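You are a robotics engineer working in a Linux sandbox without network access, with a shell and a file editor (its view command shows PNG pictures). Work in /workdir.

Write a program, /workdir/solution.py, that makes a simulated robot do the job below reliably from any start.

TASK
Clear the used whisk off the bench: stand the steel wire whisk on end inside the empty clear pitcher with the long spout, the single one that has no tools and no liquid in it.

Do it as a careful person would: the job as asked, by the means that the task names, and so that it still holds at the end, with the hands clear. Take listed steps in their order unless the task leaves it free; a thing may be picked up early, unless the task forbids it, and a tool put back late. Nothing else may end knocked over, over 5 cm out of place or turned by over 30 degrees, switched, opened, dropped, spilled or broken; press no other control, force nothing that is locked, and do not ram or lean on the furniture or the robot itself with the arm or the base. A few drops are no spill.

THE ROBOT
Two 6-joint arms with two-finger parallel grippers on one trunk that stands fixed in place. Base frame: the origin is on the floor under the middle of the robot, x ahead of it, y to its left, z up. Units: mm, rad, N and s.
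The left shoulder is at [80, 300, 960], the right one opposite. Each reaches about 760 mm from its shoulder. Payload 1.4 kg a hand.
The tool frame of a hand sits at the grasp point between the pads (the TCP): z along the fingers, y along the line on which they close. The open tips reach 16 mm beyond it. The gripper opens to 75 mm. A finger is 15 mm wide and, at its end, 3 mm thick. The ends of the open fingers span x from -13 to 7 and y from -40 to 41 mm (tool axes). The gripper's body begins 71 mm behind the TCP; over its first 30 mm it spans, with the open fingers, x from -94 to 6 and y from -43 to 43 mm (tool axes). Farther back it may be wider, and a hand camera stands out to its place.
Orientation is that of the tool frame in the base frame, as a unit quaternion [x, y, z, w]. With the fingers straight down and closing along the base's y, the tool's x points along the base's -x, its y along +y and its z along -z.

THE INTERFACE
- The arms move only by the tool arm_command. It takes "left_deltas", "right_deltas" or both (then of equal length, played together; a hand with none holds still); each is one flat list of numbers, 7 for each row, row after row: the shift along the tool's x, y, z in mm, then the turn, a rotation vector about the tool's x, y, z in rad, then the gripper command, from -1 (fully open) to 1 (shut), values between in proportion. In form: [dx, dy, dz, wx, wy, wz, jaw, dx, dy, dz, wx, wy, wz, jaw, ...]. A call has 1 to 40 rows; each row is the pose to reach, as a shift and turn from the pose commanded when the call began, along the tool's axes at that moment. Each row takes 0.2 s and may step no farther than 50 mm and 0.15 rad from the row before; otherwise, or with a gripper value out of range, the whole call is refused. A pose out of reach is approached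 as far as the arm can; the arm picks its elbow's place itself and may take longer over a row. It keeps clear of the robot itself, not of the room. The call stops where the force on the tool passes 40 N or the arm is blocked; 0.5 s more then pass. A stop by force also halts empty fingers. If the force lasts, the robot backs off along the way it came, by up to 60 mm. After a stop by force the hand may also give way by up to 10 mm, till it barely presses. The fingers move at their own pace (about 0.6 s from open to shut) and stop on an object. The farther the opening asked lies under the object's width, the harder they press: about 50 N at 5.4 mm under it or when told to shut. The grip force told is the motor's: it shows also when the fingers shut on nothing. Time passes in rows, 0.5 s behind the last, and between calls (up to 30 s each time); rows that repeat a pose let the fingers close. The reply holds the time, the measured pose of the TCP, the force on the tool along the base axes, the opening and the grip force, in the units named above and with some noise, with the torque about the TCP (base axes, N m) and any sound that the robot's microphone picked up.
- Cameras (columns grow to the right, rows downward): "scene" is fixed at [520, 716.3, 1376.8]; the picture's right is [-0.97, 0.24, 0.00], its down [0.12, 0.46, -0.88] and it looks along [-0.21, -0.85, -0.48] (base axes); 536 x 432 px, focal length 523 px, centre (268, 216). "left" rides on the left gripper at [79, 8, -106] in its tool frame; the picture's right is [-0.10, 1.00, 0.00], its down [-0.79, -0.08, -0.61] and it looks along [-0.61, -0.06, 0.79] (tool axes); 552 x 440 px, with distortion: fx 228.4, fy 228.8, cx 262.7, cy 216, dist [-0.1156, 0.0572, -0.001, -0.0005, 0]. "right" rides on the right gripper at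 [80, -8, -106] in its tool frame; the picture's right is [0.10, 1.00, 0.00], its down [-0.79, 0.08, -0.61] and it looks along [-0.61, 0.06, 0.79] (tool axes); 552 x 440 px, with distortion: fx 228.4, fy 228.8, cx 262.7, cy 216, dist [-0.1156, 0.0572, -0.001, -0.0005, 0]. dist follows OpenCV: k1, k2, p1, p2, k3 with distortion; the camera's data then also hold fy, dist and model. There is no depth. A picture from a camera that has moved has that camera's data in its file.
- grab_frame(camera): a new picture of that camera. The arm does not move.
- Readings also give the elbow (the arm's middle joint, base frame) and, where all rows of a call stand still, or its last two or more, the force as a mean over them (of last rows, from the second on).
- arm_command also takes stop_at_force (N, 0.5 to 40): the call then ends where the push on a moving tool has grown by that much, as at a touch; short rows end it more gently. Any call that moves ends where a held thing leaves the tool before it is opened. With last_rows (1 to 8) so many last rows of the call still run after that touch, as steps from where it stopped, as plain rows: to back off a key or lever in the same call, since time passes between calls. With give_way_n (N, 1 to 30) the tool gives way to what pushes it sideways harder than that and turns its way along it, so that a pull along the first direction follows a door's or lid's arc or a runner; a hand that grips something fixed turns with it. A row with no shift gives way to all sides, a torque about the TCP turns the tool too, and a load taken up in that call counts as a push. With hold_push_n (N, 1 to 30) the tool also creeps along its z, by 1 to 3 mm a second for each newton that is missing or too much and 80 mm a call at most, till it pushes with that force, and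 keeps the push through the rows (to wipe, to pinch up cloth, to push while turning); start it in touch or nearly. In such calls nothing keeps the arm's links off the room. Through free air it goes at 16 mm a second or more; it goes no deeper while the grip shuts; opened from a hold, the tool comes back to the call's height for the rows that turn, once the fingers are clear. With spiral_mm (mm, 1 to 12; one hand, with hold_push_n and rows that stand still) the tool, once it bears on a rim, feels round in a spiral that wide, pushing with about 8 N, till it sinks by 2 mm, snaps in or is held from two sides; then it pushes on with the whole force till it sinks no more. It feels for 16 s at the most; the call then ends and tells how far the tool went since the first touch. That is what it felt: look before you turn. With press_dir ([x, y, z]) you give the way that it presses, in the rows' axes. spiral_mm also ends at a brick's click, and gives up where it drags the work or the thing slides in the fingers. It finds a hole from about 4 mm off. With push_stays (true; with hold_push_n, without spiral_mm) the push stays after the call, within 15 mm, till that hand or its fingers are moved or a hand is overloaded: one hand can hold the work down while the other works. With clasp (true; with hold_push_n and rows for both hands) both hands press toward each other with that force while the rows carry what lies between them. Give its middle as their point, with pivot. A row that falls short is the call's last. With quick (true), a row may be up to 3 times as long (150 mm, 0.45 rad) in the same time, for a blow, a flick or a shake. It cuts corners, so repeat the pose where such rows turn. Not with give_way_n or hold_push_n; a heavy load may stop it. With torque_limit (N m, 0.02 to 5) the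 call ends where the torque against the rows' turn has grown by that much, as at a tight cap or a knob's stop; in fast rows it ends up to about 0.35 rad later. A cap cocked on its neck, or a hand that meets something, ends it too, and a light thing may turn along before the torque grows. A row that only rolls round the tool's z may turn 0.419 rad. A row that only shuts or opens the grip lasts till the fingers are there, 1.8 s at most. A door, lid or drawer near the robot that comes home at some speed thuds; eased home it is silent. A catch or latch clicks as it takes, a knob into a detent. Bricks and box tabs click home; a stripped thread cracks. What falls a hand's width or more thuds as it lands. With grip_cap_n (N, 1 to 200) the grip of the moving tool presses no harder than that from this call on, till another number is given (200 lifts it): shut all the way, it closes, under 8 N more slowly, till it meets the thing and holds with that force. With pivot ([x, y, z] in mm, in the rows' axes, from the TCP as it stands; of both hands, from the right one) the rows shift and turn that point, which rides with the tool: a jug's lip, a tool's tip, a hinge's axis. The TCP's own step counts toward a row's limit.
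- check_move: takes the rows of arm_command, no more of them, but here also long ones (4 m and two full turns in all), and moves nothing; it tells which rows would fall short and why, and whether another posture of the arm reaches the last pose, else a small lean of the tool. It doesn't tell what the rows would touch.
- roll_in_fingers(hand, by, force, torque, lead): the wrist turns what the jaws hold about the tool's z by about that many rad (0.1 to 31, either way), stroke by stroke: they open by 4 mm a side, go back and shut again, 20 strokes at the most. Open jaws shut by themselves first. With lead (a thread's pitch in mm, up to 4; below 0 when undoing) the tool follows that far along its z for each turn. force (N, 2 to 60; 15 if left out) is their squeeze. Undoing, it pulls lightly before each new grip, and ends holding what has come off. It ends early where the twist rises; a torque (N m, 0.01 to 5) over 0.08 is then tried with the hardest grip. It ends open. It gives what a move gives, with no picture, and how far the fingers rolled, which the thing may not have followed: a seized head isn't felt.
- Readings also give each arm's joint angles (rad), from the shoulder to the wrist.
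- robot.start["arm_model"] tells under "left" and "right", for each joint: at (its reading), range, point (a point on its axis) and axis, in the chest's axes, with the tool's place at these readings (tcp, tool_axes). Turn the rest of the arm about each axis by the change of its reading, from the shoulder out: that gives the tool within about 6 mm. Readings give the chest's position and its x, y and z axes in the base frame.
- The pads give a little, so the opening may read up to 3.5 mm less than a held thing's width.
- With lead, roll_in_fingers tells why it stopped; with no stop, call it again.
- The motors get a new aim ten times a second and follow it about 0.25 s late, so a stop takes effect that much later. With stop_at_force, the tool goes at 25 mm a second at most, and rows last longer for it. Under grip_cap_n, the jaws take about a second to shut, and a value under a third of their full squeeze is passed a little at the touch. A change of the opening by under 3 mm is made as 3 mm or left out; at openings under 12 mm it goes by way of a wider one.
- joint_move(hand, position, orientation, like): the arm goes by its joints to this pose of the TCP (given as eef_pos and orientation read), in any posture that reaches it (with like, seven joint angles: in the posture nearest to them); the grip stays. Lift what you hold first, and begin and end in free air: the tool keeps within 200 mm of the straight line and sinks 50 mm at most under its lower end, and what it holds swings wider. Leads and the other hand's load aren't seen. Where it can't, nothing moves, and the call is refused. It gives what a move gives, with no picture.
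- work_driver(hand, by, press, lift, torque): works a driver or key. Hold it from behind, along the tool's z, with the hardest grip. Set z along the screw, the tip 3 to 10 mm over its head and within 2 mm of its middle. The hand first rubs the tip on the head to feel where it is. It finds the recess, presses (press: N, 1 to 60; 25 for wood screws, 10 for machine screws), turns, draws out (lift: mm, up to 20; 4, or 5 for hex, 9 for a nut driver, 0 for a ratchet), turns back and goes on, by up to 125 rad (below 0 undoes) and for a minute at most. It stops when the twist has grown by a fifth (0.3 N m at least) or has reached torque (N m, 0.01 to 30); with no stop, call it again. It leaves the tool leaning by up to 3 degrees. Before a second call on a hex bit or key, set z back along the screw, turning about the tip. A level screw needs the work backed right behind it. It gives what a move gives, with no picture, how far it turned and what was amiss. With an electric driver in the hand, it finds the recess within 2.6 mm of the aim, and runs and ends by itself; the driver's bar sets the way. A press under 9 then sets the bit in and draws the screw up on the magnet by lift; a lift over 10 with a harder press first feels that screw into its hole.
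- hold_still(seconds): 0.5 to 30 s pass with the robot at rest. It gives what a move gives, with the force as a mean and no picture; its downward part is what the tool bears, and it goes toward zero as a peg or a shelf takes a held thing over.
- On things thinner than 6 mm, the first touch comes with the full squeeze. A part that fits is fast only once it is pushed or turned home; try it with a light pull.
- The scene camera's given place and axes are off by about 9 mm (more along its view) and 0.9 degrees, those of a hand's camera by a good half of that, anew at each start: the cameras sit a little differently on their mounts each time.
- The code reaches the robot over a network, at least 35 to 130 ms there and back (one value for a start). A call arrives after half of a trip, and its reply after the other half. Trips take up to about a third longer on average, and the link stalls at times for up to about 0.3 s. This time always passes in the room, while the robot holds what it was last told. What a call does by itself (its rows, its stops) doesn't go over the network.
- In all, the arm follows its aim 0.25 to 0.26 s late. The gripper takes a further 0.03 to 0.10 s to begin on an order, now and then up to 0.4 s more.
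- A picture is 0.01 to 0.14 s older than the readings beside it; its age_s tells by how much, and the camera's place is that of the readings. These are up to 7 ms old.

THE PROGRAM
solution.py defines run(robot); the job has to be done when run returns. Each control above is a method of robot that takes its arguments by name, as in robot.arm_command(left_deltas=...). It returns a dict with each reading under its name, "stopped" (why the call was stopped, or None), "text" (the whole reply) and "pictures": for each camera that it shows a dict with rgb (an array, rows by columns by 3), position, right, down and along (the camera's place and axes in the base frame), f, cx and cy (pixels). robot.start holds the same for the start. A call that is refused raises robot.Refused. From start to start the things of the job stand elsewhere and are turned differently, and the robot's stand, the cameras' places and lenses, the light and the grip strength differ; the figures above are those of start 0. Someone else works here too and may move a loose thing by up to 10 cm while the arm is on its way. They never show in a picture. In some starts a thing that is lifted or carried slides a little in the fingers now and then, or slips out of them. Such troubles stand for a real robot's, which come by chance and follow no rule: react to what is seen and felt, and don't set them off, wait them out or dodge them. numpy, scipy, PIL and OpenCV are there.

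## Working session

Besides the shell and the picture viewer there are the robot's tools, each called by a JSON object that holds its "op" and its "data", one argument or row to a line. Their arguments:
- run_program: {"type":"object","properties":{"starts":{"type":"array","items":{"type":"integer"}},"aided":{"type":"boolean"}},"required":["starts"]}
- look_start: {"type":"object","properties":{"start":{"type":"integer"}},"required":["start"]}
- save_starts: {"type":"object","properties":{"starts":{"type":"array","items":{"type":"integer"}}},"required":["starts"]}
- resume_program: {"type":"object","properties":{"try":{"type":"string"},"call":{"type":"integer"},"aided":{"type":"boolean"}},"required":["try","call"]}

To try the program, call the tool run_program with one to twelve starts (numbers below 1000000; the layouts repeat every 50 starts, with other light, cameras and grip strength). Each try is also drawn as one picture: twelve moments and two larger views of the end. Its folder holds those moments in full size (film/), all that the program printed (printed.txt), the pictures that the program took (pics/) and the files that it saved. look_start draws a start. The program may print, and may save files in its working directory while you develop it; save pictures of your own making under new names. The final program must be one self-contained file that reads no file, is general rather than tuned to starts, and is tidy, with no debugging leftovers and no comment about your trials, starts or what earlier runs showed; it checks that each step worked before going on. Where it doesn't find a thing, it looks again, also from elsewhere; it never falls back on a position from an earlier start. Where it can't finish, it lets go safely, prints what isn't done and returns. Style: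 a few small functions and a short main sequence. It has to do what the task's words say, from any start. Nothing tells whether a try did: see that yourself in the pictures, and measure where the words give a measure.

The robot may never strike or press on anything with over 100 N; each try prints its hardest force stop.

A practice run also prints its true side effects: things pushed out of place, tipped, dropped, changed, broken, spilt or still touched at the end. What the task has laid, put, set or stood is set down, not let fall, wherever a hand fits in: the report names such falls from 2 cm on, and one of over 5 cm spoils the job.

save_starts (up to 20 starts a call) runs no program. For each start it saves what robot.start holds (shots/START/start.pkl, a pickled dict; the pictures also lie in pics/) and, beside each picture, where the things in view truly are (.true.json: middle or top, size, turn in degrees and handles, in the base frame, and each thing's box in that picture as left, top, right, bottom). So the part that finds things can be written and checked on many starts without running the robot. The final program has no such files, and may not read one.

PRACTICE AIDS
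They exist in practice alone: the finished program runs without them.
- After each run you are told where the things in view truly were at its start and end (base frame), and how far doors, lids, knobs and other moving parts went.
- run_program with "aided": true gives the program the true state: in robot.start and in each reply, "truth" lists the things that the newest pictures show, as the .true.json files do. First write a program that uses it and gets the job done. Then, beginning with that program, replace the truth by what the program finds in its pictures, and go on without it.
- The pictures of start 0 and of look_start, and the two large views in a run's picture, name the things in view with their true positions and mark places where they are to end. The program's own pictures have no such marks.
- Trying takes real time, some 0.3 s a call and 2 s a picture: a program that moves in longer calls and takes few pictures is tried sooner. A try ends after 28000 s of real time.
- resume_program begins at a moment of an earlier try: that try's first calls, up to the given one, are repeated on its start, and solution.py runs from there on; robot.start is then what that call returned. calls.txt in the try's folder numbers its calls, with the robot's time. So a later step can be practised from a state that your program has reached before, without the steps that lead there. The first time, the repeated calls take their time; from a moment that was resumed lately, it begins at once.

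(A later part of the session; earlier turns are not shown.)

View /workdir/view/a.png

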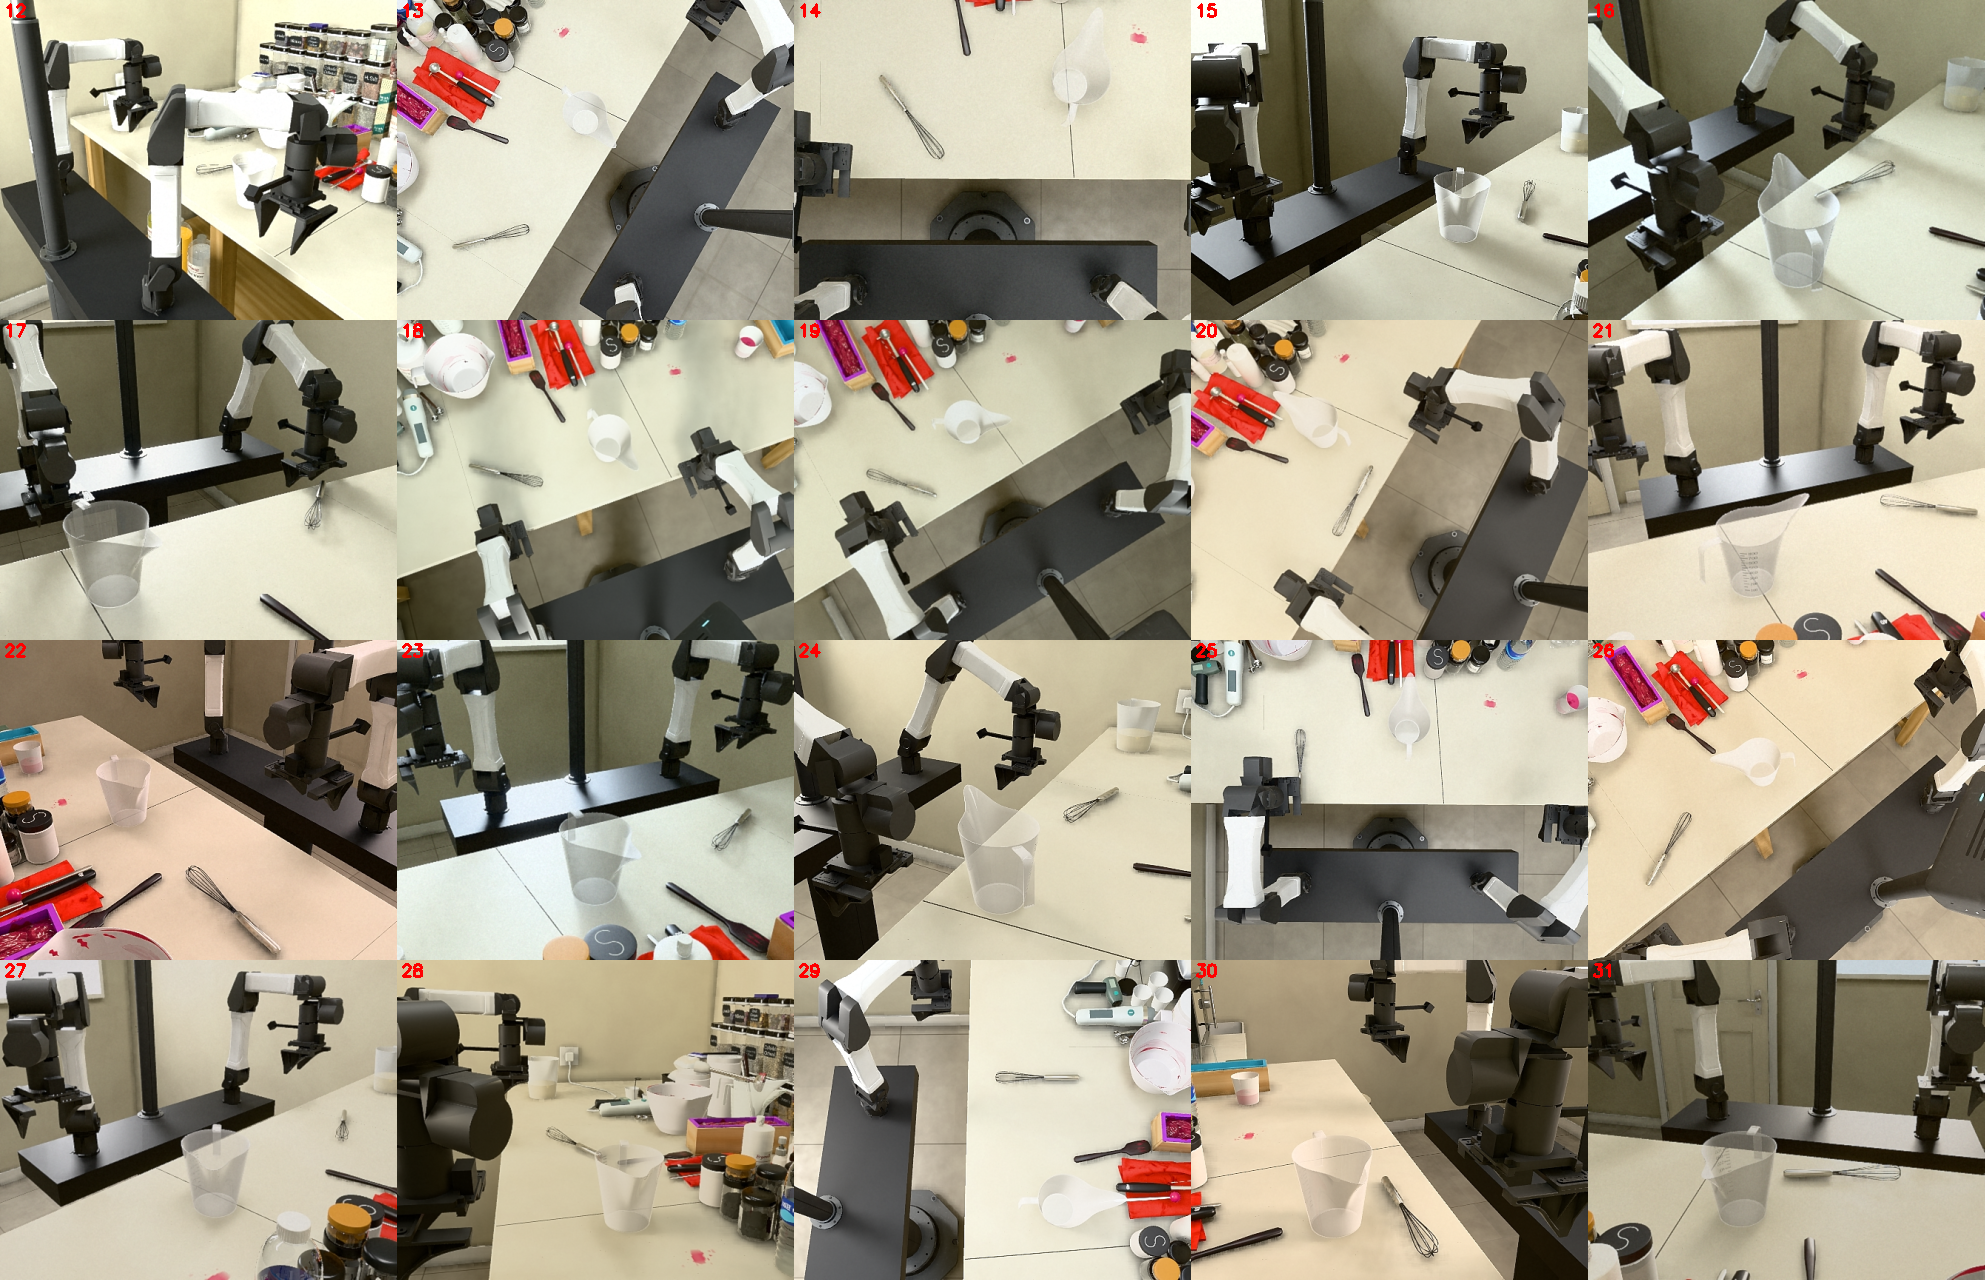

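View /workdir/view/b.png

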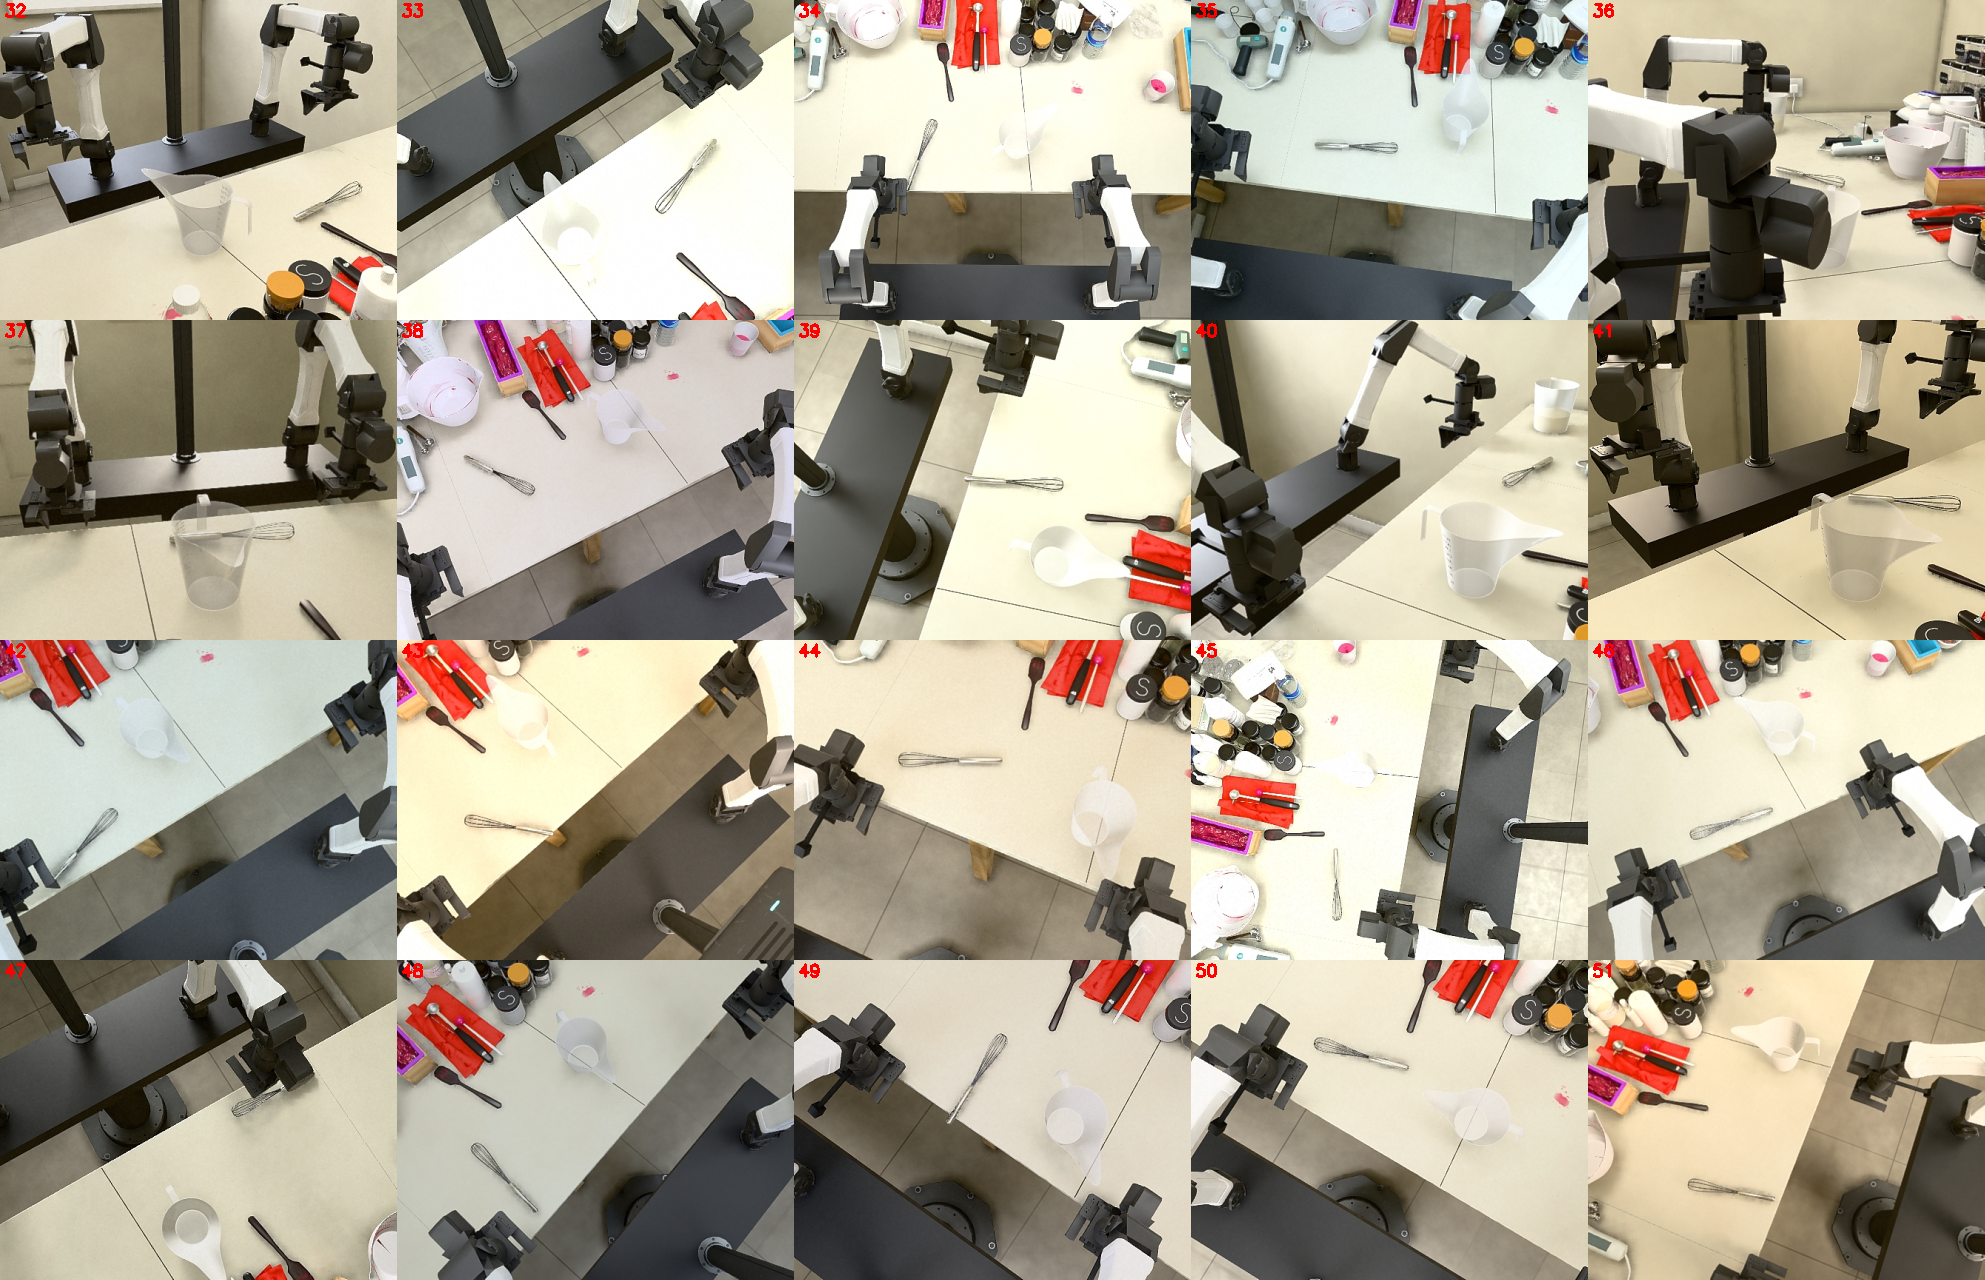

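```bash
cd /workdir; cat > dev/kin.py <<'E'
import numpy as np
from scipy.spatial.transform import Rotation as Rot
UPPER,FORE,BEND,WRIST=264.0,252.2,0.2402,74.0
TOOL=np.array([44.0,0,166.3])
LO=np.array([-2.58,-1.535,0.035,-1.535,0.035,-2.059]);HI=np.array([3.01,2.059,3.054,1.535,3.106,2.059])
SIDE={'left':1,'right':-1}
def rx(a): c,s=np.cos(a),np.sin(a); return np.array([[1,0,0],[0,c,-s],[0,s,c]])
def ry(a): c,s=np.cos(a),np.sin(a); return np.array([[c,0,s],[0,1,0],[-s,0,c]])
def rz(a): c,s=np.cos(a),np.sin(a); return np.array([[c,-s,0],[s,c,0],[0,0,1]])
def fk(hand,q):
    s=SIDE[hand]
    A=rz(-s*q[0]); p=np.array([60,300*s,960.])+A@[20,0,0]
    p=p+A@ry(q[1])@[0,0,UPPER]
    p=p+A@ry(q[1]+q[2]-BEND)@[0,0,FORE]
    B=A@ry(q[1]+q[2]+q[3]); p=p+B@[0,0,WRIST]
    R=B@rx(-s*(q[4]-np.pi/2))@rz(-s*q[5])
    return p+R@TOOL,R
def ik(hand,p,R):
    s=SIDE[hand]
    w=p-R@TOOL-[60,300*s,960.]
    h=np.arctan2(w[1],w[0]); M=rz(-h)@R
    pitch=np.arctan2(M[0,2],M[2,2]); pitch=(pitch+0.5)%(2*np.pi)-0.5
    yaw=-np.arcsin(M[1,2]); roll=np.arctan2(M[1,0],M[1,1])
    r=np.hypot(w[0],w[1])-20-WRIST*np.sin(pitch); z=w[2]-WRIST*np.cos(pitch)
    c=(r*r+z*z-UPPER**2-FORE**2)/(2*UPPER*FORE)
    if abs(c)>1: return None
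    e=np.arccos(c); q1=np.arctan2(r,z)-np.arctan2(FORE*np.sin(e),UPPER+FORE*c)
    return np.array([-s*h,q1,e+BEND,pitch-q1-e-BEND,np.pi/2-s*yaw,-s*roll])
def margin(q):
    if q is None: return -1
    lo=LO.copy(); lo[2]=BEND+0.15
    return min((q-lo).min(),(HI-q).min())
E
python3 -c "
import sys;sys.path.insert(0,'dev')
from kin import *
import pickle
np.set_printoptions(precision=3,suppress=True)
for i in [0,6,20,24,57]:
  s=pickle.load(open(f'shots/{i}/start.pkl','rb'))
  for h in SIDE:
    q=np.delete(s[h+'_joint angles'],2); p,R=fk(h,q); R0=Rot.from_quat(s[h+'_orientation']).as_matrix()
    print(p-s[h+'_eef_pos'],Rot.from_matrix(R.T@R0).as_rotvec(),ik(h,np.array(s[h+'_eef_pos']),R0)-q)
for i in range(60):
  s=pickle.load(open(f'shots/{i}/start.pkl','rb'))
  print(i,np.round(s['left_eef_pos']),np.round(s['right_eef_pos']),end=' | ')
"
```

```text
[ 0.053 -0.132  0.208] [-0.001 -0.    -0.   ] [-0.    -0.001  0.002 -0.001  0.001  0.   ]
[-0.036  0.16  -0.177] [-0.001  0.001  0.002] [-0.001  0.002 -0.002  0.002  0.     0.001]
[-0.19   0.01  -0.312] [ 0.001 -0.002  0.   ] [-0.    -0.002  0.001 -0.002 -0.001 -0.001]
[ 0.261 -0.053  0.361] [ 0.001  0.001 -0.   ] [ 0.001  0.     0.002 -0.001  0.001  0.001]
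[ 0.006  0.1   -0.382] [-0.001  0.001  0.   ] [ 0.001  0.    -0.002  0.002  0.001  0.001]
[-0.026  0.045 -0.051] [ 0.001 -0.    -0.   ] [ 0.    -0.     0.    -0.     0.001  0.   ]
[-0.173 -0.11  -0.093] [0.001 0.001 0.   ] [-0.001  0.001 -0.002  0.001 -0.001 -0.001]
[-0.272 -0.119 -0.215] [ 0.001  0.001 -0.   ] [ 0.001  0.001 -0.003  0.002  0.001  0.001]
[-0.367 -0.134  0.212] [-0.001 -0.001  0.002] [ 0.     0.001 -0.    -0.001  0.001 -0.002]
[-0.046  0.053 -0.123] [ 0.     0.    -0.001] [ 0.     0.    -0.001  0.     0.    -0.001]
0 [ 303.  300. 1033.] [ 238. -461. 1034.] | 1 [399. 298. 885.] [ 302. -298.  884.] | 2 [ 306.  298. 1033.] [ 236. -461. 1034.] | 3 [ 305.  298. 1032.] [ 238. -461. 1034.] | 4 [ 306.  298. 1034.] [ 237. -463. 1034.] | 5 [ 306.  300. 1033.] [ 236. -460. 1034.] | 6 [398. 299. 885.] [ 307. -303.  884.] | 7 [ 298.  244. 1034.] [ 236. -461. 1034.] | 8 [ 306.  299. 1033.] [ 238. -462. 1034.] | 9 [ 305.  301. 1032.] [ 237. -463. 1034.] | 10 [ 306.  302. 1033.] [ 237. -464. 1034.] | 11 [ 305.  298. 1032.] [ 237. -462. 1034.] | 12 [ 306.  300. 1033.] [ 238. -460. 1034.] | 13 [ 198.  525. 1034.] [ 238. -461. 1034.] | 14 [ 306.  300. 1033.] [ 238. -462. 1034.] | 15 [ 305.  300. 1033.] [ 238. -461. 1034.] | 16 [398. 298. 884.] [ 397. -299.  884.] | 17 [398. 299. 885.] [ 308. -300.  884.] | 18 [306. 300. 885.] [ 306. -302.  884.] | 19 [ 306.  299. 1033.] [ 237. -461. 1034.] | 20 [399. 299. 885.] [ 398. -302.  884.] | 21 [ 305.  300. 1033.] [ 237. -463. 1034.] | 22 [ 311.  302. 1033.] [ 237. -461. 1034.] | 23 [ 306.  300. 1033.] [ 237. -464. 1034.] | 24 [399. 299. 885.] [ 397. -297.  884.] | 25 [ 305.  301. 1033.] [ 238. -461. 1034.] | 26 [ 174.  533. 1032.] [ 238. -464. 1035.] | 27 [ 306.  300. 1032.] [ 235. -462. 1034.] | 28 [ 308.  298. 1033.] [ 238. -464.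 1035.] | 29 [ 199.  525. 1033.] [ 237. -460. 1034.] | 30 [ 305.  298. 1033.] [ 238. -461. 1034.] | 31 [ 306.  300. 1032.] [ 237. -463. 1034.] | 32 [ 306.  301. 1033.] [ 236. -463. 1034.] | 33 [ 306.  300. 1033.] [ 237. -463. 1034.] | 34 [306. 300. 885.] [ 307. -302.  885.] | 35 [ 306.  301. 1033.] [ 237. -464. 1035.] | 36 [ 310.  298. 1033.] [ 238. -461. 1034.] | 37 [307. 301. 885.] [ 306. -302.  884.] | 38 [ 306.  303. 1033.] [ 235. -461. 1034.] | 39 [ 308.  300. 1033.] [ 237. -463. 1034.] | 40 [252. 595. 887.] [ 307. -300.  884.] | 41 [ 306.  302. 1034.] [ 236. -463. 1035.] | 42 [ 311.  300. 1033.] [ 237. -463. 1035.] | 43 [ 292.  378. 1034.] [ 237. -463. 1035.] | 44 [396. 300. 884.] [ 394. -300.  885.] | 45 [ 303.  300. 1033.] [ 237. -463. 1034.] | 46 [393. 301. 891.] [ 397. -301.  885.] | 47 [ 306.  298. 1033.] [ 236. -462. 1034.] | 48 [ 306.  300. 1033.] [ 236. -462. 1034.] | 49 [307. 299. 885.] [ 307. -301.  884.] | 50 [ 304.  300. 1032.] [ 238. -461. 1034.] | 51 [399. 298. 885.] [ 304. -298.  884.] | 52 [ 306.  300. 1033.] [ 236. -461. 1034.] | 53 [ 305.  302. 1032.] [ 237. -463. 1035.] | 54 [ 306.  301. 1034.] [ 234. -461. 1034.] | 55 [ 306.  302. 1033.] [ 236. -461. 1034.] | 56 [397. 300. 884.] [ 307. -300.  884.] | 57 [ 299.  244. 1034.] [ 236. -460. 1034.] | 58 [ 306.  300. 1034.] [ 237. -463. 1035.] | 59 [ 305.  302. 1032.] [ 237. -464. 1034.] | 
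```

```bash
cd /workdir; cat > dev/layouts.py <<'E'
import json,numpy as np
def truth(i):
    T={}
    for c in ['scene','left','right']:
        for t in json.load(open(f'/workdir/shots/{i}/pics/000_{c}.true.json'))['things']: T[t['name']]=t
    return T
def layout(i):
    T=truth(i); w=T['whisk']; a=np.radians(w['yaw'])
    if 'tall pitcher' in T: g=np.array(T['tall pitcher']['top'][:2]); py=np.radians(T['tall pitcher']['yaw'])
    else:
        p=T['long spout pitcher']; py=np.radians(p['yaw']); g=np.array(p['centre'][:2])-17*np.array([np.cos(py),np.sin(py)])
    return np.array(w['centre']),np.array([np.cos(a),np.sin(a),0]),g,py
E
cat > dev/reach.py <<'E'
import sys;sys.path.insert(0,'dev')
from kin import *
from layouts import *
up=np.array([0,0,1.])
def graspR(u,al,sg):
    z=-up*np.cos(al)+u*np.sin(al); x=sg*(u*np.cos(al)+up*np.sin(al)); return np.column_stack([x,np.cross(z,x),z])
def insert_ok(hand,g,al,sg,L=175):
    best=-1
    for yaw in np.radians(np.arange(-180,180,10)):
        e=np.array([np.cos(yaw),np.sin(yaw),0])
        z=e*np.cos(al)-up*np.sin(al); x=sg*(-up*np.cos(al)-e*np.sin(al)); R=np.column_stack([x,np.cross(z,x),z])
        m=min(margin(ik(hand,np.array([*g,zz+L]),R)) for zz in (904,1075))
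        best=max(best,m)
    return best
for i in range(50):
    c,h,g,py=layout(i); u=-h; gp=c+h*60; gp[2]=916
    out=''
    for hand in SIDE:
        out+=' | '+hand[0]
        for sg in (1,-1):
            out+=' %+d:'%sg
            for al in (-30,-15,0,15,30):
                R=graspR(u,np.radians(al),sg); m=min(margin(ik(hand,gp,R)),margin(ik(hand,gp+[0,0,70],R)))
                mi=insert_ok(hand,g,np.radians(al),sg)
                out+='B' if m>0.05 and mi>0.05 else 'p' if m>0.05 else 'i' if mi>0.05 else '.'
    print('%2d'%i,out,gp[:2].round(),round(np.degrees(np.arctan2(u[1],u[0]))),g.round())
E
python3 dev/reach.py
```

```text
 0  | l +1:pii.. -1:p.... | r +1:.iii. -1:..... [517. 138.] 105 [ 493. -110.]
 1  | l +1:..... -1:....p | r +1:.iii. -1:..... [544. 102.] 11 [ 617. -296.]
 2  | l +1:iii.. -1:...pp | r +1:.iii. -1:..... [420. 181.] -26 [522. -95.]
 3  | l +1:iii.. -1:..... | r +1:.iii. -1:..... [591. 289.] -135 [560. -50.]
 4  | l +1:iii.. -1:..... | r +1:.iii. -1:..... [638. 150.] 165 [ 560. -100.]
 5  | l +1:..... -1:p.... | r +1:.iii. -1:..... [512. 162.] -128 [ 560. -250.]
 6  | l +1:..... -1:..... | r +1:iii.. -1:..... [577. 340.] -80 [ 672. -254.]
 7  | l +1:.ii.. -1:..ppp | r +1:.ii.. -1:..... [397. 192.] -14 [560.   0.]
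 8  | l +1:iii.. -1:..... | r +1:.iii. -1:..... [618. 344.] 178 [568. -59.]
 9  | l +1:Bii.. -1:p.... | r +1:.iii. -1:..... [471. 101.] 99 [560. -50.]
10  | l +1:iii.. -1:..ppp | r +1:.iii. -1:..... [396. 246.] -54 [560. -50.]
11  | l +1:pBi.. -1:pp... | r +1:.ii.. -1:..... [413. 145.] 98 [558. -18.]
12  | l +1:.ii.. -1:..... | r +1:.iiii -1:...i. [607.  34.] 164 [ 460. -152.]
13  | l +1:piii. -1:..... | r +1:.iiii -1:..... [535. 439.] -135 [437. -51.]
14  | l +1:B.... -1:..... | r +1:.iii. -1:..... [514. 192.] -143 [ 542. -209.]
15  | l +1:piii. -1:pp... | r +1:.iii. -1:..... [525. 167.] 106 [456. -34.]
16  | l +1:..... -1:..... | r +1:.iii. -1:..... [552.  36.] 71 [ 618. -205.]
17  | l +1:..... -1:....p | r +1:.ii.. -1:..... [522. 257.] -48 [ 635. -269.]
18  | l +1:.ii.. -1:..... | r +1:.iii. -1:..... [590. 297.] -125 [529. -70.]
19  | l +1:.iiBp -1:...pp | r +1:.iii. -1:..... [429. 209.] 41 [515. -22.]
20  | l +1:..... -1:..... | r +1:ii... -1:..... [526. -31.] 94 [ 710. -100.]
21  | l +1:pp... -1:pp... | r +1:.iii. -1:..... [490. 280.] -124 [ 543. -259.]
22  | l +1:.ii.. -1:..... | r +1:.iii. -1:..... [563. 386.] -90 [553. -48.]
23  | l +1:..... -1:...pp | r +1:.iii. -1:..... [480. 198.] -63 [ 560. -250.]
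24  | l +1:..... -1:..... | r +1:.ii.. -1:..... [689. 261.] -104 [ 635. -209.]
25  | l +1:iii.. -1:..ppp | r +1:.iii. -1:..... [386. 295.] -1 [560. -50.]
26  | l +1:.iBi. -1:..p.. | r +1:.iii. -1:..... [425. 465.] -66 [459.  55.]
27  | l +1:...pp -1:...pp | r +1:.iii. -1:..... [488. 310.] -66 [ 521. -283.]
28  | l +1:B.... -1:..... | r +1:.iii. -1:..... [545. 173.] 121 [ 566. -191.]
29  | l +1:pii.. -1:..... | r +1:.ii.. -1:..... [580. 364.] -180 [560.   0.]
30  | l +1:pBii. -1:..... | r +1:.ii.. -1:....p [408.  30.] 90 [522.  75.]
31  | l +1:BBi.. -1:..... | r +1:.iiBp -1:....p [413.  46.] 101 [560. -50.]
32  | l +1:i.... -1:..... | r +1:.iii. -1:..... [563.  43.] 93 [ 523. -233.]
33  | l +1:.iBBp -1:...pp | r +1:.iiii -1:..... [462. 269.] -75 [461. -97.]
34  | l +1:.ii.. -1:...pp | r +1:.iii. -1:..... [426. 236.] -19 [516. -76.]
35  | l +1:...pp -1:....p | r +1:.iii. -1:..... [459.  87.] -86 [ 560. -250.]
36  | l +1:.ii.. -1:...pp | r +1:.iii. -1:..... [476. 356.] -42 [ 476. -100.]
37  | l +1:ii... -1:p.... | r +1:.ii.. -1:....p [461. -46.] 83 [610. -50.]
38  | l +1:..... -1:..... | r +1:.iii. -1:..... [640. 124.] -145 [ 562. -270.]
39  | l +1:iii.. -1:..ppp | r +1:.iii. -1:....p [368. 101.] 11 [560. -50.]
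40  | l +1:ii... -1:p.... | r +1:.ii.. -1:..... [576. 495.] -103 [610. -50.]
41  | l +1:..... -1:..... | r +1:.iii. -1:...pp [389.  -5.] 38 [ 560. -250.]
42  | l +1:.iBpp -1:..ppp | r +1:.iii. -1:..... [366. 255.] -73 [524. -75.]
43  | l +1:iiBpp -1:..ppp | r +1:.iii. -1:....p [359. 120.] 39 [560. -50.]
44  | l +1:..... -1:..... | r +1:.iii. -1:..... [641.  96.] 113 [ 593. -190.]
45  | l +1:.ii.. -1:p.... | r +1:.iii. -1:..... [549. 223.] 102 [520. -92.]
46  | l +1:..... -1:..... | r +1:iii.. -1:..... [520.  20.] 85 [ 689. -139.]
47  | l +1:pBB.. -1:ppp.. | r +1:.ii.. -1:..... [386. 399.] -94 [560.   0.]
48  | l +1:ii... -1:...pp | r +1:.iii. -1:..... [413. 206.] -4 [ 533. -161.]
49  | l +1:.ii.. -1:...pp | r +1:.iii. -1:..... [409.  97.] 3 [ 496. -119.]
```

```bash
cd /workdir; cat > dev/reach2.py <<'E'
import sys;sys.path.insert(0,'dev')
from kin import *
from layouts import *
up=np.array([0,0,1.])
def graspR(u,al,sg,be=0):
    z=-up*np.cos(al)+u*np.sin(al); x=sg*(u*np.cos(al)+up*np.sin(al)); R=np.column_stack([x,np.cross(z,x),z])
    return Rot.from_rotvec(u*be).as_matrix()@R
for i in range(50):
    c,h,g,py=layout(i); u=-h; gp=c+h*55; gp[2]=914
    out=''
    for hand in SIDE:
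        out+=' | '+hand[0]
        for sg in (1,-1):
            out+=' %+d:'%sg
            for al in (-45,-30,-15,0,15,30,45):
                best=' .'
                for be in sorted(range(-60,61,5),key=abs):
                    R=graspR(u,np.radians(al),sg,np.radians(be)); m=margin(ik(hand,gp,R))
                    if m>0.05: best='%2d'%abs(be);break
                out+=best+' '
    print('%2d'%i,out,gp[:2].round(),round(np.degrees(np.arctan2(u[1],u[0]))))
E
python3 dev/reach2.py
```

```text
 0  | l +1: 0  0  0 10 20 40  .  -1: 0  0  5 60  .  .  .  | r +1: .  .  . 40 25 20 15  -1: .  .  . 45 35 30 20  [515. 143.] 105
 1  | l +1: .  .  .  .  .  . 60  -1: .  .  . 35 10  0  0  | r +1: .  .  .  .  .  .  .  -1: .  .  .  .  . 30  5  [549. 103.] 11
 2  | l +1: .  .  .  .  .  .  .  -1: .  .  .  0  0  0  0  | r +1: . 35 30 25 25 25 30  -1: . 45 35 30 25 25 25  [425. 179.] -26
 3  | l +1: 0  0 10 25 45  .  .  -1:45 50 60  .  .  .  .  | r +1: .  .  .  .  .  .  .  -1: .  .  .  .  .  .  .  [588. 286.] -135
 4  | l +1: 0 60  .  .  .  .  .  -1: .  .  .  .  .  .  .  | r +1:50 60  .  .  .  .  .  -1:50 50 55  .  .  .  .  [633. 152.] 165
 5  | l +1: 0  0  0  5 10 20 40  -1: 0  0  0  0  5  .  .  | r +1: 0  .  .  .  .  .  .  -1: .  .  .  .  .  .  .  [509. 158.] -128
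 6  | l +1:20 15 10 10  5  5 10  -1:25 15 10 10 10  5 10  | r +1: .  .  .  .  .  .  .  -1: .  .  .  .  .  .  .  [577. 335.] -80
 7  | l +1: .  .  .  .  .  .  .  -1: .  .  .  0  0  0  0  | r +1: .  . 30 25 20 15 15  -1: . 60 45 30 25 20 15  [402. 190.] -14
 8  | l +1: 0  0  .  .  .  .  .  -1: .  .  .  .  .  .  .  | r +1: .  .  .  .  .  .  .  -1: .  .  .  .  .  .  .  [613. 344.] 178
 9  | l +1: 0  0  0  0 15 30  .  -1: 0  0  5 60  .  .  .  | r +1: .  .  . 60 45 30 30  -1: .  . 55 35 20 10  0  [471. 106.] 99
10  | l +1: .  .  .  . 35 35 35  -1: . 20  0  0  0  0  0  | r +1:25 30 35 45 55  .  .  -1:25 25 30 35 40  .  .  [399. 241.] -54
11  | l +1: 0  0  0  0  0 15 50  -1: 0  0  0  5  .  .  .  | r +1: .  .  .  . 60 50 50  -1: .  .  . 40 20 10  0  [413. 150.] 98
12  | l +1: 0 30  .  .  .  .  .  -1: .  .  .  .  .  .  .  | r +1:15 30 45 60  .  .  .  -1:45 50 60  .  .  .  .  [602.  36.] 164
13  | l +1: 0  0  0 20  .  .  .  -1: .  .  .  .  .  .  .  | r +1: .  .  .  .  .  .  .  -1: .  .  .  .  .  .  .  [532. 436.] -135
14  | l +1: 0  0  0  5 20 45  .  -1:30 30 55  .  .  .  .  | r +1:25  .  .  .  .  .  .  -1: .  .  .  .  .  .  .  [510. 189.] -143
15  | l +1: 0  0  0  5 20 35  .  -1: 0  0  0 55  .  .  .  | r +1: .  .  . 40 35 30 25  -1: .  .  . 55 45 35 30  [523. 172.] 106
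16  | l +1:15 15 15 20 25 30 45  -1:20 15 15 15 20 20 60  | r +1: .  .  .  .  .  . 60  -1: .  .  .  . 35 15  0  [554.  41.] 71
17  | l +1: .  .  .  .  . 55 50  -1: .  . 30  5  0  0  0  | r +1:60 55 55 60  .  .  .  -1: .  . 60 55 55  .  .  [525. 253.] -48
18  | l +1: 0  0 10 20 35 60  .  -1:10  0 35 60  .  .  .  | r +1: .  .  .  .  .  .  .  -1: .  .  .  .  .  .  .  [588. 293.] -125
19  | l +1: .  .  .  .  0  0  0  -1: . 15  0  0  0  0  0  | r +1: .  .  .  .  .  .  .  -1: .  .  .  .  . 55  0  [432. 212.] 41
20  | l +1: 0 10 20 35 55  .  .  -1:40 40 55  .  .  .  .  | r +1: .  . 60 10  5  0  0  -1: . 50 30 20 10  5  0  [526. -26.] 94
21  | l +1: 0  0  0  0  5 20  .  -1: 0  0  0  5  .  .  .  | r +1: .  .  .  .  .  .  .  -1: .  .  .  .  .  .  .  [487. 276.] -124
22  | l +1: 5  5  5 10 10 20 30  -1: 5  5  5  5 10 15  .  | r +1: .  .  .  .  .  .  .  -1: .  .  .  .  .  .  .  [563. 381.] -90
23  | l +1: .  .  .  . 60 35 35  -1: . 40 15  0  0  0  0  | r +1:30 35 40 45 60  .  .  -1:30 30 30 35 45  .  .  [482. 194.] -63
24  | l +1:30 30 30 35 45 55  .  -1:40 35 30 30 35 40 60  | r +1: .  .  .  .  .  .  .  -1: .  .  .  .  .  .  .  [687. 256.] -104
25  | l +1: .  .  .  .  .  .  .  -1: .  .  0  0  0  0  0  | r +1: .  . 60 45 40 35 35  -1: .  .  . 60 50 40 35  [391. 295.] -1
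26  | l +1: 0  0  0  0  0  0  0  -1: 0  0  0  0  0  0  0  | r +1: .  .  .  .  .  .  .  -1: .  .  .  .  .  .  .  [427. 460.] -66
27  | l +1: .  .  0  0  0  0  0  -1:35 15  5  0  0  0  0  | r +1:55  .  .  .  .  .  .  -1: . 60 60  .  .  .  .  [490. 305.] -66
28  | l +1: 0  0  0 15 35  .  .  -1:50 55  .  .  .  .  .  | r +1: . 55 45 45 45 45 55  -1: .  . 60 50 45 40 40  [542. 177.] 121
29  | l +1: 0  0 15  .  .  .  .  -1: .  .  .  .  .  .  .  | r +1: .  .  .  .  .  .  .  -1: .  .  .  .  .  .  .  [575. 364.] -180
30  | l +1: 0  0  0  0 10 30  .  -1: 5 10 20  .  .  .  .  | r +1: .  .  .  . 60 50 45  -1: .  . 30 10  0  0  0  [408.  35.] 90
31  | l +1: 0  0  0  0 15  .  .  -1:45 55  .  .  .  .  .  | r +1: .  .  . 60 10  0  0  -1: . 45 25 10  0  0  0  [412.  51.] 101
32  | l +1: 0 10 20 25 40  .  .  -1: 0  0  5 45  .  .  .  | r +1: .  .  . 50 20 10  5  -1: .  . 60 40 30 20 15  [563.  48.] 93
33  | l +1: .  .  0  0  0  0  0  -1:25 10  0  0  0  0  0  | r +1:35 45 60  .  .  .  .  -1:45 45 55  .  .  .  .  [464. 264.] -75
34  | l +1: .  .  .  .  .  .  .  -1: .  .  .  0  0  0  0  | r +1: . 50 40 35 35 35 40  -1: .  . 55 45 40 35 35  [431. 234.] -19
35  | l +1: .  .  . 55  0  0  0  -1: . 30 15  0  0  0  0  | r +1: 0  5 15 30 50  .  .  -1:40 45 55  .  .  .  .  [459.  82.] -86
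36  | l +1: .  .  .  . 60 30 30  -1: . 35 10  0  0  0  0  | r +1: .  .  .  .  .  .  .  -1: .  .  .  .  .  .  .  [480. 353.] -42
37  | l +1: 0  0 10 20 35 55  .  -1: 0  0 30 55  .  .  .  | r +1: .  .  .  . 55 40 35  -1: . 50 25 10  0  0  0  [461. -41.] 83
38  | l +1: 5 20 30 45  .  .  .  -1:35 40 50  .  .  .  .  | r +1: .  .  .  .  .  .  .  -1: .  .  .  .  .  .  .  [636. 122.] -145
39  | l +1: .  .  .  .  . 45 45  -1: . 30  0  0  0  0  0  | r +1: .  .  .  .  . 60 55  -1: .  . 45 20  5  0  0  [373. 102.] 11
40  | l +1: 0  5 15 25 40  .  .  -1: 5  0 30 55  .  .  .  | r +1: .  .  .  .  .  .  .  -1: .  .  .  .  .  .  .  [575. 491.] -103
41  | l +1: .  5  0  0  0  0  0  -1:15  5  0  0  0  0  0  | r +1: .  .  .  .  .  .  .  -1: .  .  .  .  0  0  0  [393.  -2.] 38
42  | l +1: .  . 10  0  0  0  0  -1:15  0  0  0  0  0  0  | r +1:15 25 40 60  .  .  .  -1:50 50 60  .  .  .  .  [368. 251.] -73
43  | l +1: .  .  0  0  0  0  0  -1:15  0  0  0  0  0  0  | r +1: .  .  .  .  .  .  .  -1: .  .  .  . 10  0  0  [363. 123.] 39
44  | l +1:10 20 35 50  .  .  .  -1:45 50 60  .  .  .  .  | r +1: . 60 55 50 50 55  .  -1: .  .  . 55 50 50 50  [639. 100.] 113
45  | l +1: 0  0  0  5 15 25 45  -1: 0  0  0  0 10  .  .  | r +1: .  .  . 60 50 45 45  -1: .  .  .  .  . 55 45  [548. 228.] 102
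46  | l +1: 0  5 10 20 30 45  .  -1: 0  0  0 10 60  .  .  | r +1: .  .  .  . 55 45 40  -1: .  . 55 35 20  5  0  [520.  25.] 85
47  | l +1: 0  0  0  0  0  0 10  -1: 0  0  0  0  0  .  .  | r +1: .  .  .  .  .  .  .  -1: .  .  .  .  .  .  .  [386. 394.] -94
48  | l +1: .  .  .  .  .  .  .  -1: .  .  .  0  0  0  0  | r +1: .  .  . 50 20 15 10  -1: .  . 60 45 35 25 15  [418. 206.] -4
49  | l +1: .  .  .  .  .  . 60  -1: .  . 20  0  0  0  0  | r +1: .  .  .  .  . 55 50  -1: .  . 50 25 10  0  0  [414.  97.] 3
```

```bash
cd /workdir; cat > dev/mot.py <<'E'
import pickle
np.set_printoptions(precision=2,suppress=True,linewidth=160)
class Bot:
    def __init__(s,robot):
        s.robot=robot; s.r=robot.start; s.jaw={h:-1.0 for h in SIDE}
        s.cmd={h:s.pose(h) for h in SIDE}; s.log=[]
    def pose(s,h):
        return np.array(s.r[h+'_eef_pos'],float),Rot.from_quat(s.r[h+'_orientation']).as_matrix()
    def path(s,h,p,R,joint,step):
        p0,R0=s.cmd[h]
        if joint:
            q0,q1=ik(h,p0,R0),ik(h,p,R)
            f=lambda t: fk(h,q0+(q1-q0)*t)
        else:
            w=Rot.from_matrix(R0.T@R).as_rotvec()
            f=lambda t:(p0+(p-p0)*t,R0@Rot.from_rotvec(w*t).as_matrix())
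        P=[f(t) for t in np.linspace(0,1,21)]
        n=max(max(np.linalg.norm(a[0]-b[0])/step,Rot.from_matrix(a[1].T@b[1]).magnitude()/0.13) for a,b in zip(P,P[1:]))*20
        return f,int(np.ceil(max(n,1)))
    def move(s,goals,joint=False,step=40,jaw=None,hold=0,**kw):
        F={h:s.path(h,*g,joint,step) for h,g in goals.items()}
        n=max(f[1] for f in F.values())
        ts=list(np.linspace(0,1,n+1)[1:])+[1.0]*hold
        while ts:
            now,ts=ts[:40],ts[40:]; args={}
            for h,(f,_) in F.items():
                if jaw is not None: s.jaw[h]=jaw
                p0,R0=s.cmd[h]; rows=[]
                for t in now:
                    p,R=f(t); rows+=[*(R0.T@(p-p0)),*Rot.from_matrix(R0.T@R).as_rotvec(),s.jaw[h]]
                args[h+'_deltas']=[float(x) for x in rows]; s.cmd[h]=(p,R)
            s.r=s.robot.arm_command(**args,**kw)
            if s.r['stopped']:
                print('STOP',s.r['stopped'])
                for h in F: s.cmd[h]=s.pose(h)
                break
        for h in F:
            p,R=s.pose(h); print('t',s.r['clock'],h,'at',p,'err',p-goals[h][0],np.degrees(Rot.from_matrix(R@goals[h][1].T).as_rotvec()),'F',s.r[h+'_contact_force'],'w',s.r[h+'_width'],s.r[h+'_gripper_force'],list(s.r['pictures']))
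        return s.r
    def look(s,cam,tag=''):
        r=s.robot.grab_frame(camera=cam)
        s.log.append(dict(cam=cam,tag=tag,pic=r['pictures'][cam],truth=r.get('truth'),r={k:v for k,v in s.r.items() if k not in('pictures','arm_model')}))
        return r
    def save(s): pickle.dump(s.log,open('log.pkl','wb'))
def aim(heading,pitch,roll=0):
    return rz(np.radians(heading))@ry(np.radians(180-pitch))@rz(np.radians(roll))
E
cat > dev/exp1.py <<'E'
def run(robot):
    b=Bot(robot)
    print(robot.start['truth'])
    g={}
    for h in SIDE:
        p,R=b.pose(h); g[h]=(np.array([p[0]-20,p[1],1030]),R)
    b.move(g)
    print(b.r['text'])
    views=[dict(left=([380,280,1230],aim(-10,35)),right=([380,-280,1230],aim(15,35))),
           dict(left=([350,200,1150],aim(-35,30)),right=([350,-200,1150],aim(30,30))),
           dict(left=([480,280,1130],aim(-10,30)),right=([480,-250,1200],aim(15,35))),
           dict(left=([350,230,1130],aim(-40,55)),right=([350,-350,1130],aim(30,55)))]
    for v in views:
        g={h:(np.array(p,float),R) for h,(p,R) in v.items()}
        print([ik(h,*g[h]) for h in g])
        b.move(g,joint=True)
        r=b.look('left');b.look('right')
    print(r.keys(),r['text'],r['truth'])
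    b.look('scene')
    b.save()
E
cat dev/kin.py dev/mot.py dev/exp1.py > solution.py
python3 -c "
exec(open('solution.py').read())
for v in [dict(left=([380,280,1230],aim(-10,35)),right=([380,-280,1230],aim(15,35))),
           dict(left=([350,200,1150],aim(-35,30)),right=([350,-200,1150],aim(30,30))),
           dict(left=([480,280,1130],aim(-10,30)),right=([480,-250,1200],aim(15,35))),
           dict(left=([350,230,1130],aim(-40,55)),right=([350,-350,1130],aim(30,55)))]:
    print([ik(h,np.array(p),R) for h,(p,R) in v.items()])
"
```

```text
[None, None]
[array([ 0.29,  0.04,  1.1 ,  1.5 ,  1.41, -0.28]), array([ 0.3 ,  0.03,  1.11,  1.49,  1.46, -0.19])]
[array([ 0.03,  0.55,  0.5 ,  1.58,  1.5 , -0.12]), None]
[array([-0.01, -0.38,  1.76,  0.94,  1.01, -0.45]), array([-0.5 , -0.28,  1.65,  1.13,  0.8 , -0.75])]
```

```bash
cd /workdir; python3 -c "
exec(open('solution.py').read())
for pitch in (20,30,40,50,60,70,80,90):
  out=''
  for x in (250,300,350,400,450,500,550,600,650,700):
    zs=[z for z in range(900,1600,10) if margin(ik('left',np.array([x,300,z]),aim(0,pitch)))>0.04]
    out+=' %d:%s'%(x,(min(zs),max(zs)) if zs else None)
  print(pitch,out)
"
```

```text
20  250:(900, 1090) 300:(900, 1100) 350:(900, 1100) 400:(900, 1100) 450:(900, 1080) 500:(900, 1050) 550:(900, 1000) 600:(900, 900) 650:None 700:None
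30  250:(900, 1130) 300:(900, 1140) 350:(900, 1150) 400:(900, 1150) 450:(900, 1130) 500:(900, 1110) 550:(900, 1060) 600:(900, 990) 650:None 700:None
40  250:(900, 1170) 300:(900, 1190) 350:(900, 1200) 400:(900, 1200) 450:(900, 1180) 500:(900, 1160) 550:(900, 1120) 600:(900, 1070) 650:(900, 990) 700:None
50  250:(900, 1220) 300:(900, 1240) 350:(900, 1250) 400:(900, 1250) 450:(900, 1230) 500:(900, 1210) 550:(900, 1170) 600:(900, 1130) 650:(900, 1070) 700:(900, 990)
60  250:(900, 1280) 300:(900, 1290) 350:(900, 1300) 400:(900, 1290) 450:(900, 1280) 500:(900, 1250) 550:(900, 1230) 600:(900, 1190) 650:(900, 1140) 700:(900, 1070)
70  250:(980, 1330) 300:(940, 1340) 350:(920, 1340) 400:(900, 1330) 450:(900, 1320) 500:(900, 1300) 550:(900, 1280) 600:(900, 1240) 650:(900, 1200) 700:(900, 1140)
80  250:(1050, 1380) 300:(970, 1380) 350:(970, 1380) 400:(910, 1380) 450:(900, 1360) 500:(900, 1350) 550:(900, 1320) 600:(900, 1290) 650:(900, 1250) 700:(900, 1200)
90  250:(1100, 1420) 300:(1010, 1420) 350:(1010, 1420) 400:(970, 1420) 450:(940, 1410) 500:(930, 1390) 550:(900, 1370) 600:(900, 1340) 650:(900, 1310) 700:(900, 1260)
```

```bash
cd /workdir; cat > dev/exp1.py <<'E'
def run(robot):
    b=Bot(robot)
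    print(robot.start['truth'])
    g={}
    for h in SIDE:
        p,R=b.pose(h); g[h]=(np.array([p[0]-10,p[1],1020]),R)
    b.move(g)
    print(b.r['text'])
    views=[dict(left=([380,280,1170],aim(-10,35)),right=([380,-280,1170],aim(15,35))),
           dict(left=([350,200,1140],aim(-35,30)),right=([350,-200,1140],aim(30,30))),
           dict(left=([480,280,1060],aim(-10,22)),right=([450,-200,1150],aim(15,35))),
           dict(left=([330,230,1130],aim(-40,55)),right=([330,-350,1130],aim(30,55)))]
    for v in views:
        g={h:(np.array(p,float),R) for h,(p,R) in v.items()}
        print([ik(h,*g[h]) for h in g])
        b.move(g,joint=True)
        r=b.look('left');b.look('right')
    print(r.keys(),r['text'],r['truth'])
    b.look('scene')
    b.save()
E
cat dev/kin.py dev/mot.py dev/exp1.py > solution.py
```

```text
(no output)
```

{"op": "run_program", "data": {
  "starts": [0],
  "aided": true
}}

```text
start 0: the program ran to its end; ended at 10 s after 14 calls; force stops 0; side effects: none; picture: runs/004_start0/film.png
truly, at the start (base frame, mm): whisk middle [501.0, 196.0, 912.0], turned -75.0 degrees; tall pitcher top [493.0, -110.0, 904.0], turned 100.0 degrees; colour cup middle [650.0, -510.0, 939.0], turned -90.0 degrees; long spout pitcher middle [490.0, -93.0, 974.0], turned 100.0 degrees
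truly, at the end (base frame, mm): whisk middle [501.0, 196.0, 912.0], turned -75.0 degrees; tall pitcher top [493.0, -110.0, 904.0], turned 100.0 degrees; long spout pitcher middle [490.0, -93.0, 974.0], turned 100.0 degrees; colour cup middle [650.0, -510.0, 939.0], turned -90.0 degrees
049, 0.0, 1.62, 1.489, 1.576, -0.005]
left_elbow: [92.9, 300.0, 1224.0]
right_eef_pos: [229.0, -461.0, 1019.4]
right_orientation: [0.004, 1.0, 0.003, 0.001]
right_contact_force: [3.4, -1.2, 2.0]
right_ft_torque: [0.01, 0.04, -0.05]
right_width: 74.9
right_gripper_force: 0.1
right_joint angles: [-0.653, -0.007, 0.0, 1.676, 1.475, 1.564, -0.646]
right_elbow: [74.0, -311.1, 1224.1]
left joints allow a turn about the tool's z of: [2.094, -2.094]
right joints allow a turn about the tool's z of: [2.967, -1.396]
chest position: [0.1, -0.2, 960.0]
chest axes: [[1.0, 0.0, 0.0], [0.0, 1.0, 0.0], [0.0, 0.0, 1.0]]
[array([ 0.04,  0.05,  1.03,  1.46,  1.49, -0.11]), array([ 0.02,  0.05,  1.02,  1.47,  1.43, -0.2 ])]
t 3.5 left at [ 378.4  280.3 1167.6] err [-1.6  0.3 -2.4] [0.14 0.81 0.64] F [-4.9, 0.8, -6.7] w 74.9 0.1 []
t 3.5 right at [ 377.9 -281.7 1168. ] err [-2.1 -1.7 -2. ] [-0.56  0.29  0.03] F [-3.8, -0.7, -6.7] w 74.9 0.0 []
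[array([ 0.29,  0.01,  1.18,  1.45,  1.41, -0.28]), array([ 0.3 ,  0.  ,  1.19,  1.44,  1.46, -0.19])]
t 5.2 left at [ 350.5  200.1 1139.6] err [ 0.5  0.1 -0.4] [0.07 0.36 0.53] F [3.3, 0.3, 3.6] w 74.9 0.0 []
t 5.2 right at [ 351.1 -199.8 1138.5] err [ 1.1  0.2 -1.5] [-0.15  0.45  0.11] F [4.9, 1.1, 5.7] w 74.9 0.0 []
[array([ 0.04,  0.48,  0.9 ,  1.38,  1.52, -0.12]), array([ 0.25,  0.34,  0.76,  1.42,  1.56, -0.01])]
t 7.1 left at [ 473.3  278.5 1059.8] err [-6.7 -1.5 -0.2] [-0.15  0.25 -0.55] F [-9.0, -1.0, -5.3] w 74.9 0.0 []
t 7.1 right at [ 447.  -198.2 1153. ] err [-3.   1.8  3. ] [ 0.18 -0.24  0.6 ] F [-7.7, -1.0, -8.6] w 74.9 0.0 []
[array([-0.01, -0.45,  1.79,  0.97,  1.01, -0.45]), array([-0.55, -0.33,  1.67,  1.19,  0.77, -0.81])]
t 9.4 left at [ 329.6  230.7 1131.3] err [-0.4  0.7  1.3] [-0.    0.24  0.44] F [1.4, 0.0, 4.4] w 74.9 0.2 []
t 9.4 right at [ 330.2 -349.3 1131. ] err [0.2 0.7 1. ] [ 0.02  0.44 -0.39] F [1.5, -0.9, 3.5] w 74.9 0.1 []
dict_keys(['stopped', 'text', 'taken', 'truth', 'pictures']) taken [{'name': 'whisk', 'centre': [501.0, 196.0, 912.0], 'size': [233.0, 32.0, 32.0], 'yaw': -75.0, 'tilt': 23, 'foot_top_z': [887.0, 937.0]}, {'name': 'tall pitcher', 'top': [493.0, -110.0, 904.0], 'size': [58.0, 58.0], 'yaw': 100.0}, {'name': 'long spout pitcher', 'centre': [490.0, -93.0, 974.0], 'size': [236.0, 120.0, 148.0], 'yaw': 100.0, 'tilt': 0, 'foot_top_z': [900.0, 1048.0]}, {'name': 'colour cup', 'centre': [650.0, -510.0, 939.0], 'size': [75.0, 73.0, 78.0], 'yaw': -90.0, 'tilt': 0, 'foot_top_z': [900.0, 978.0]}]
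```

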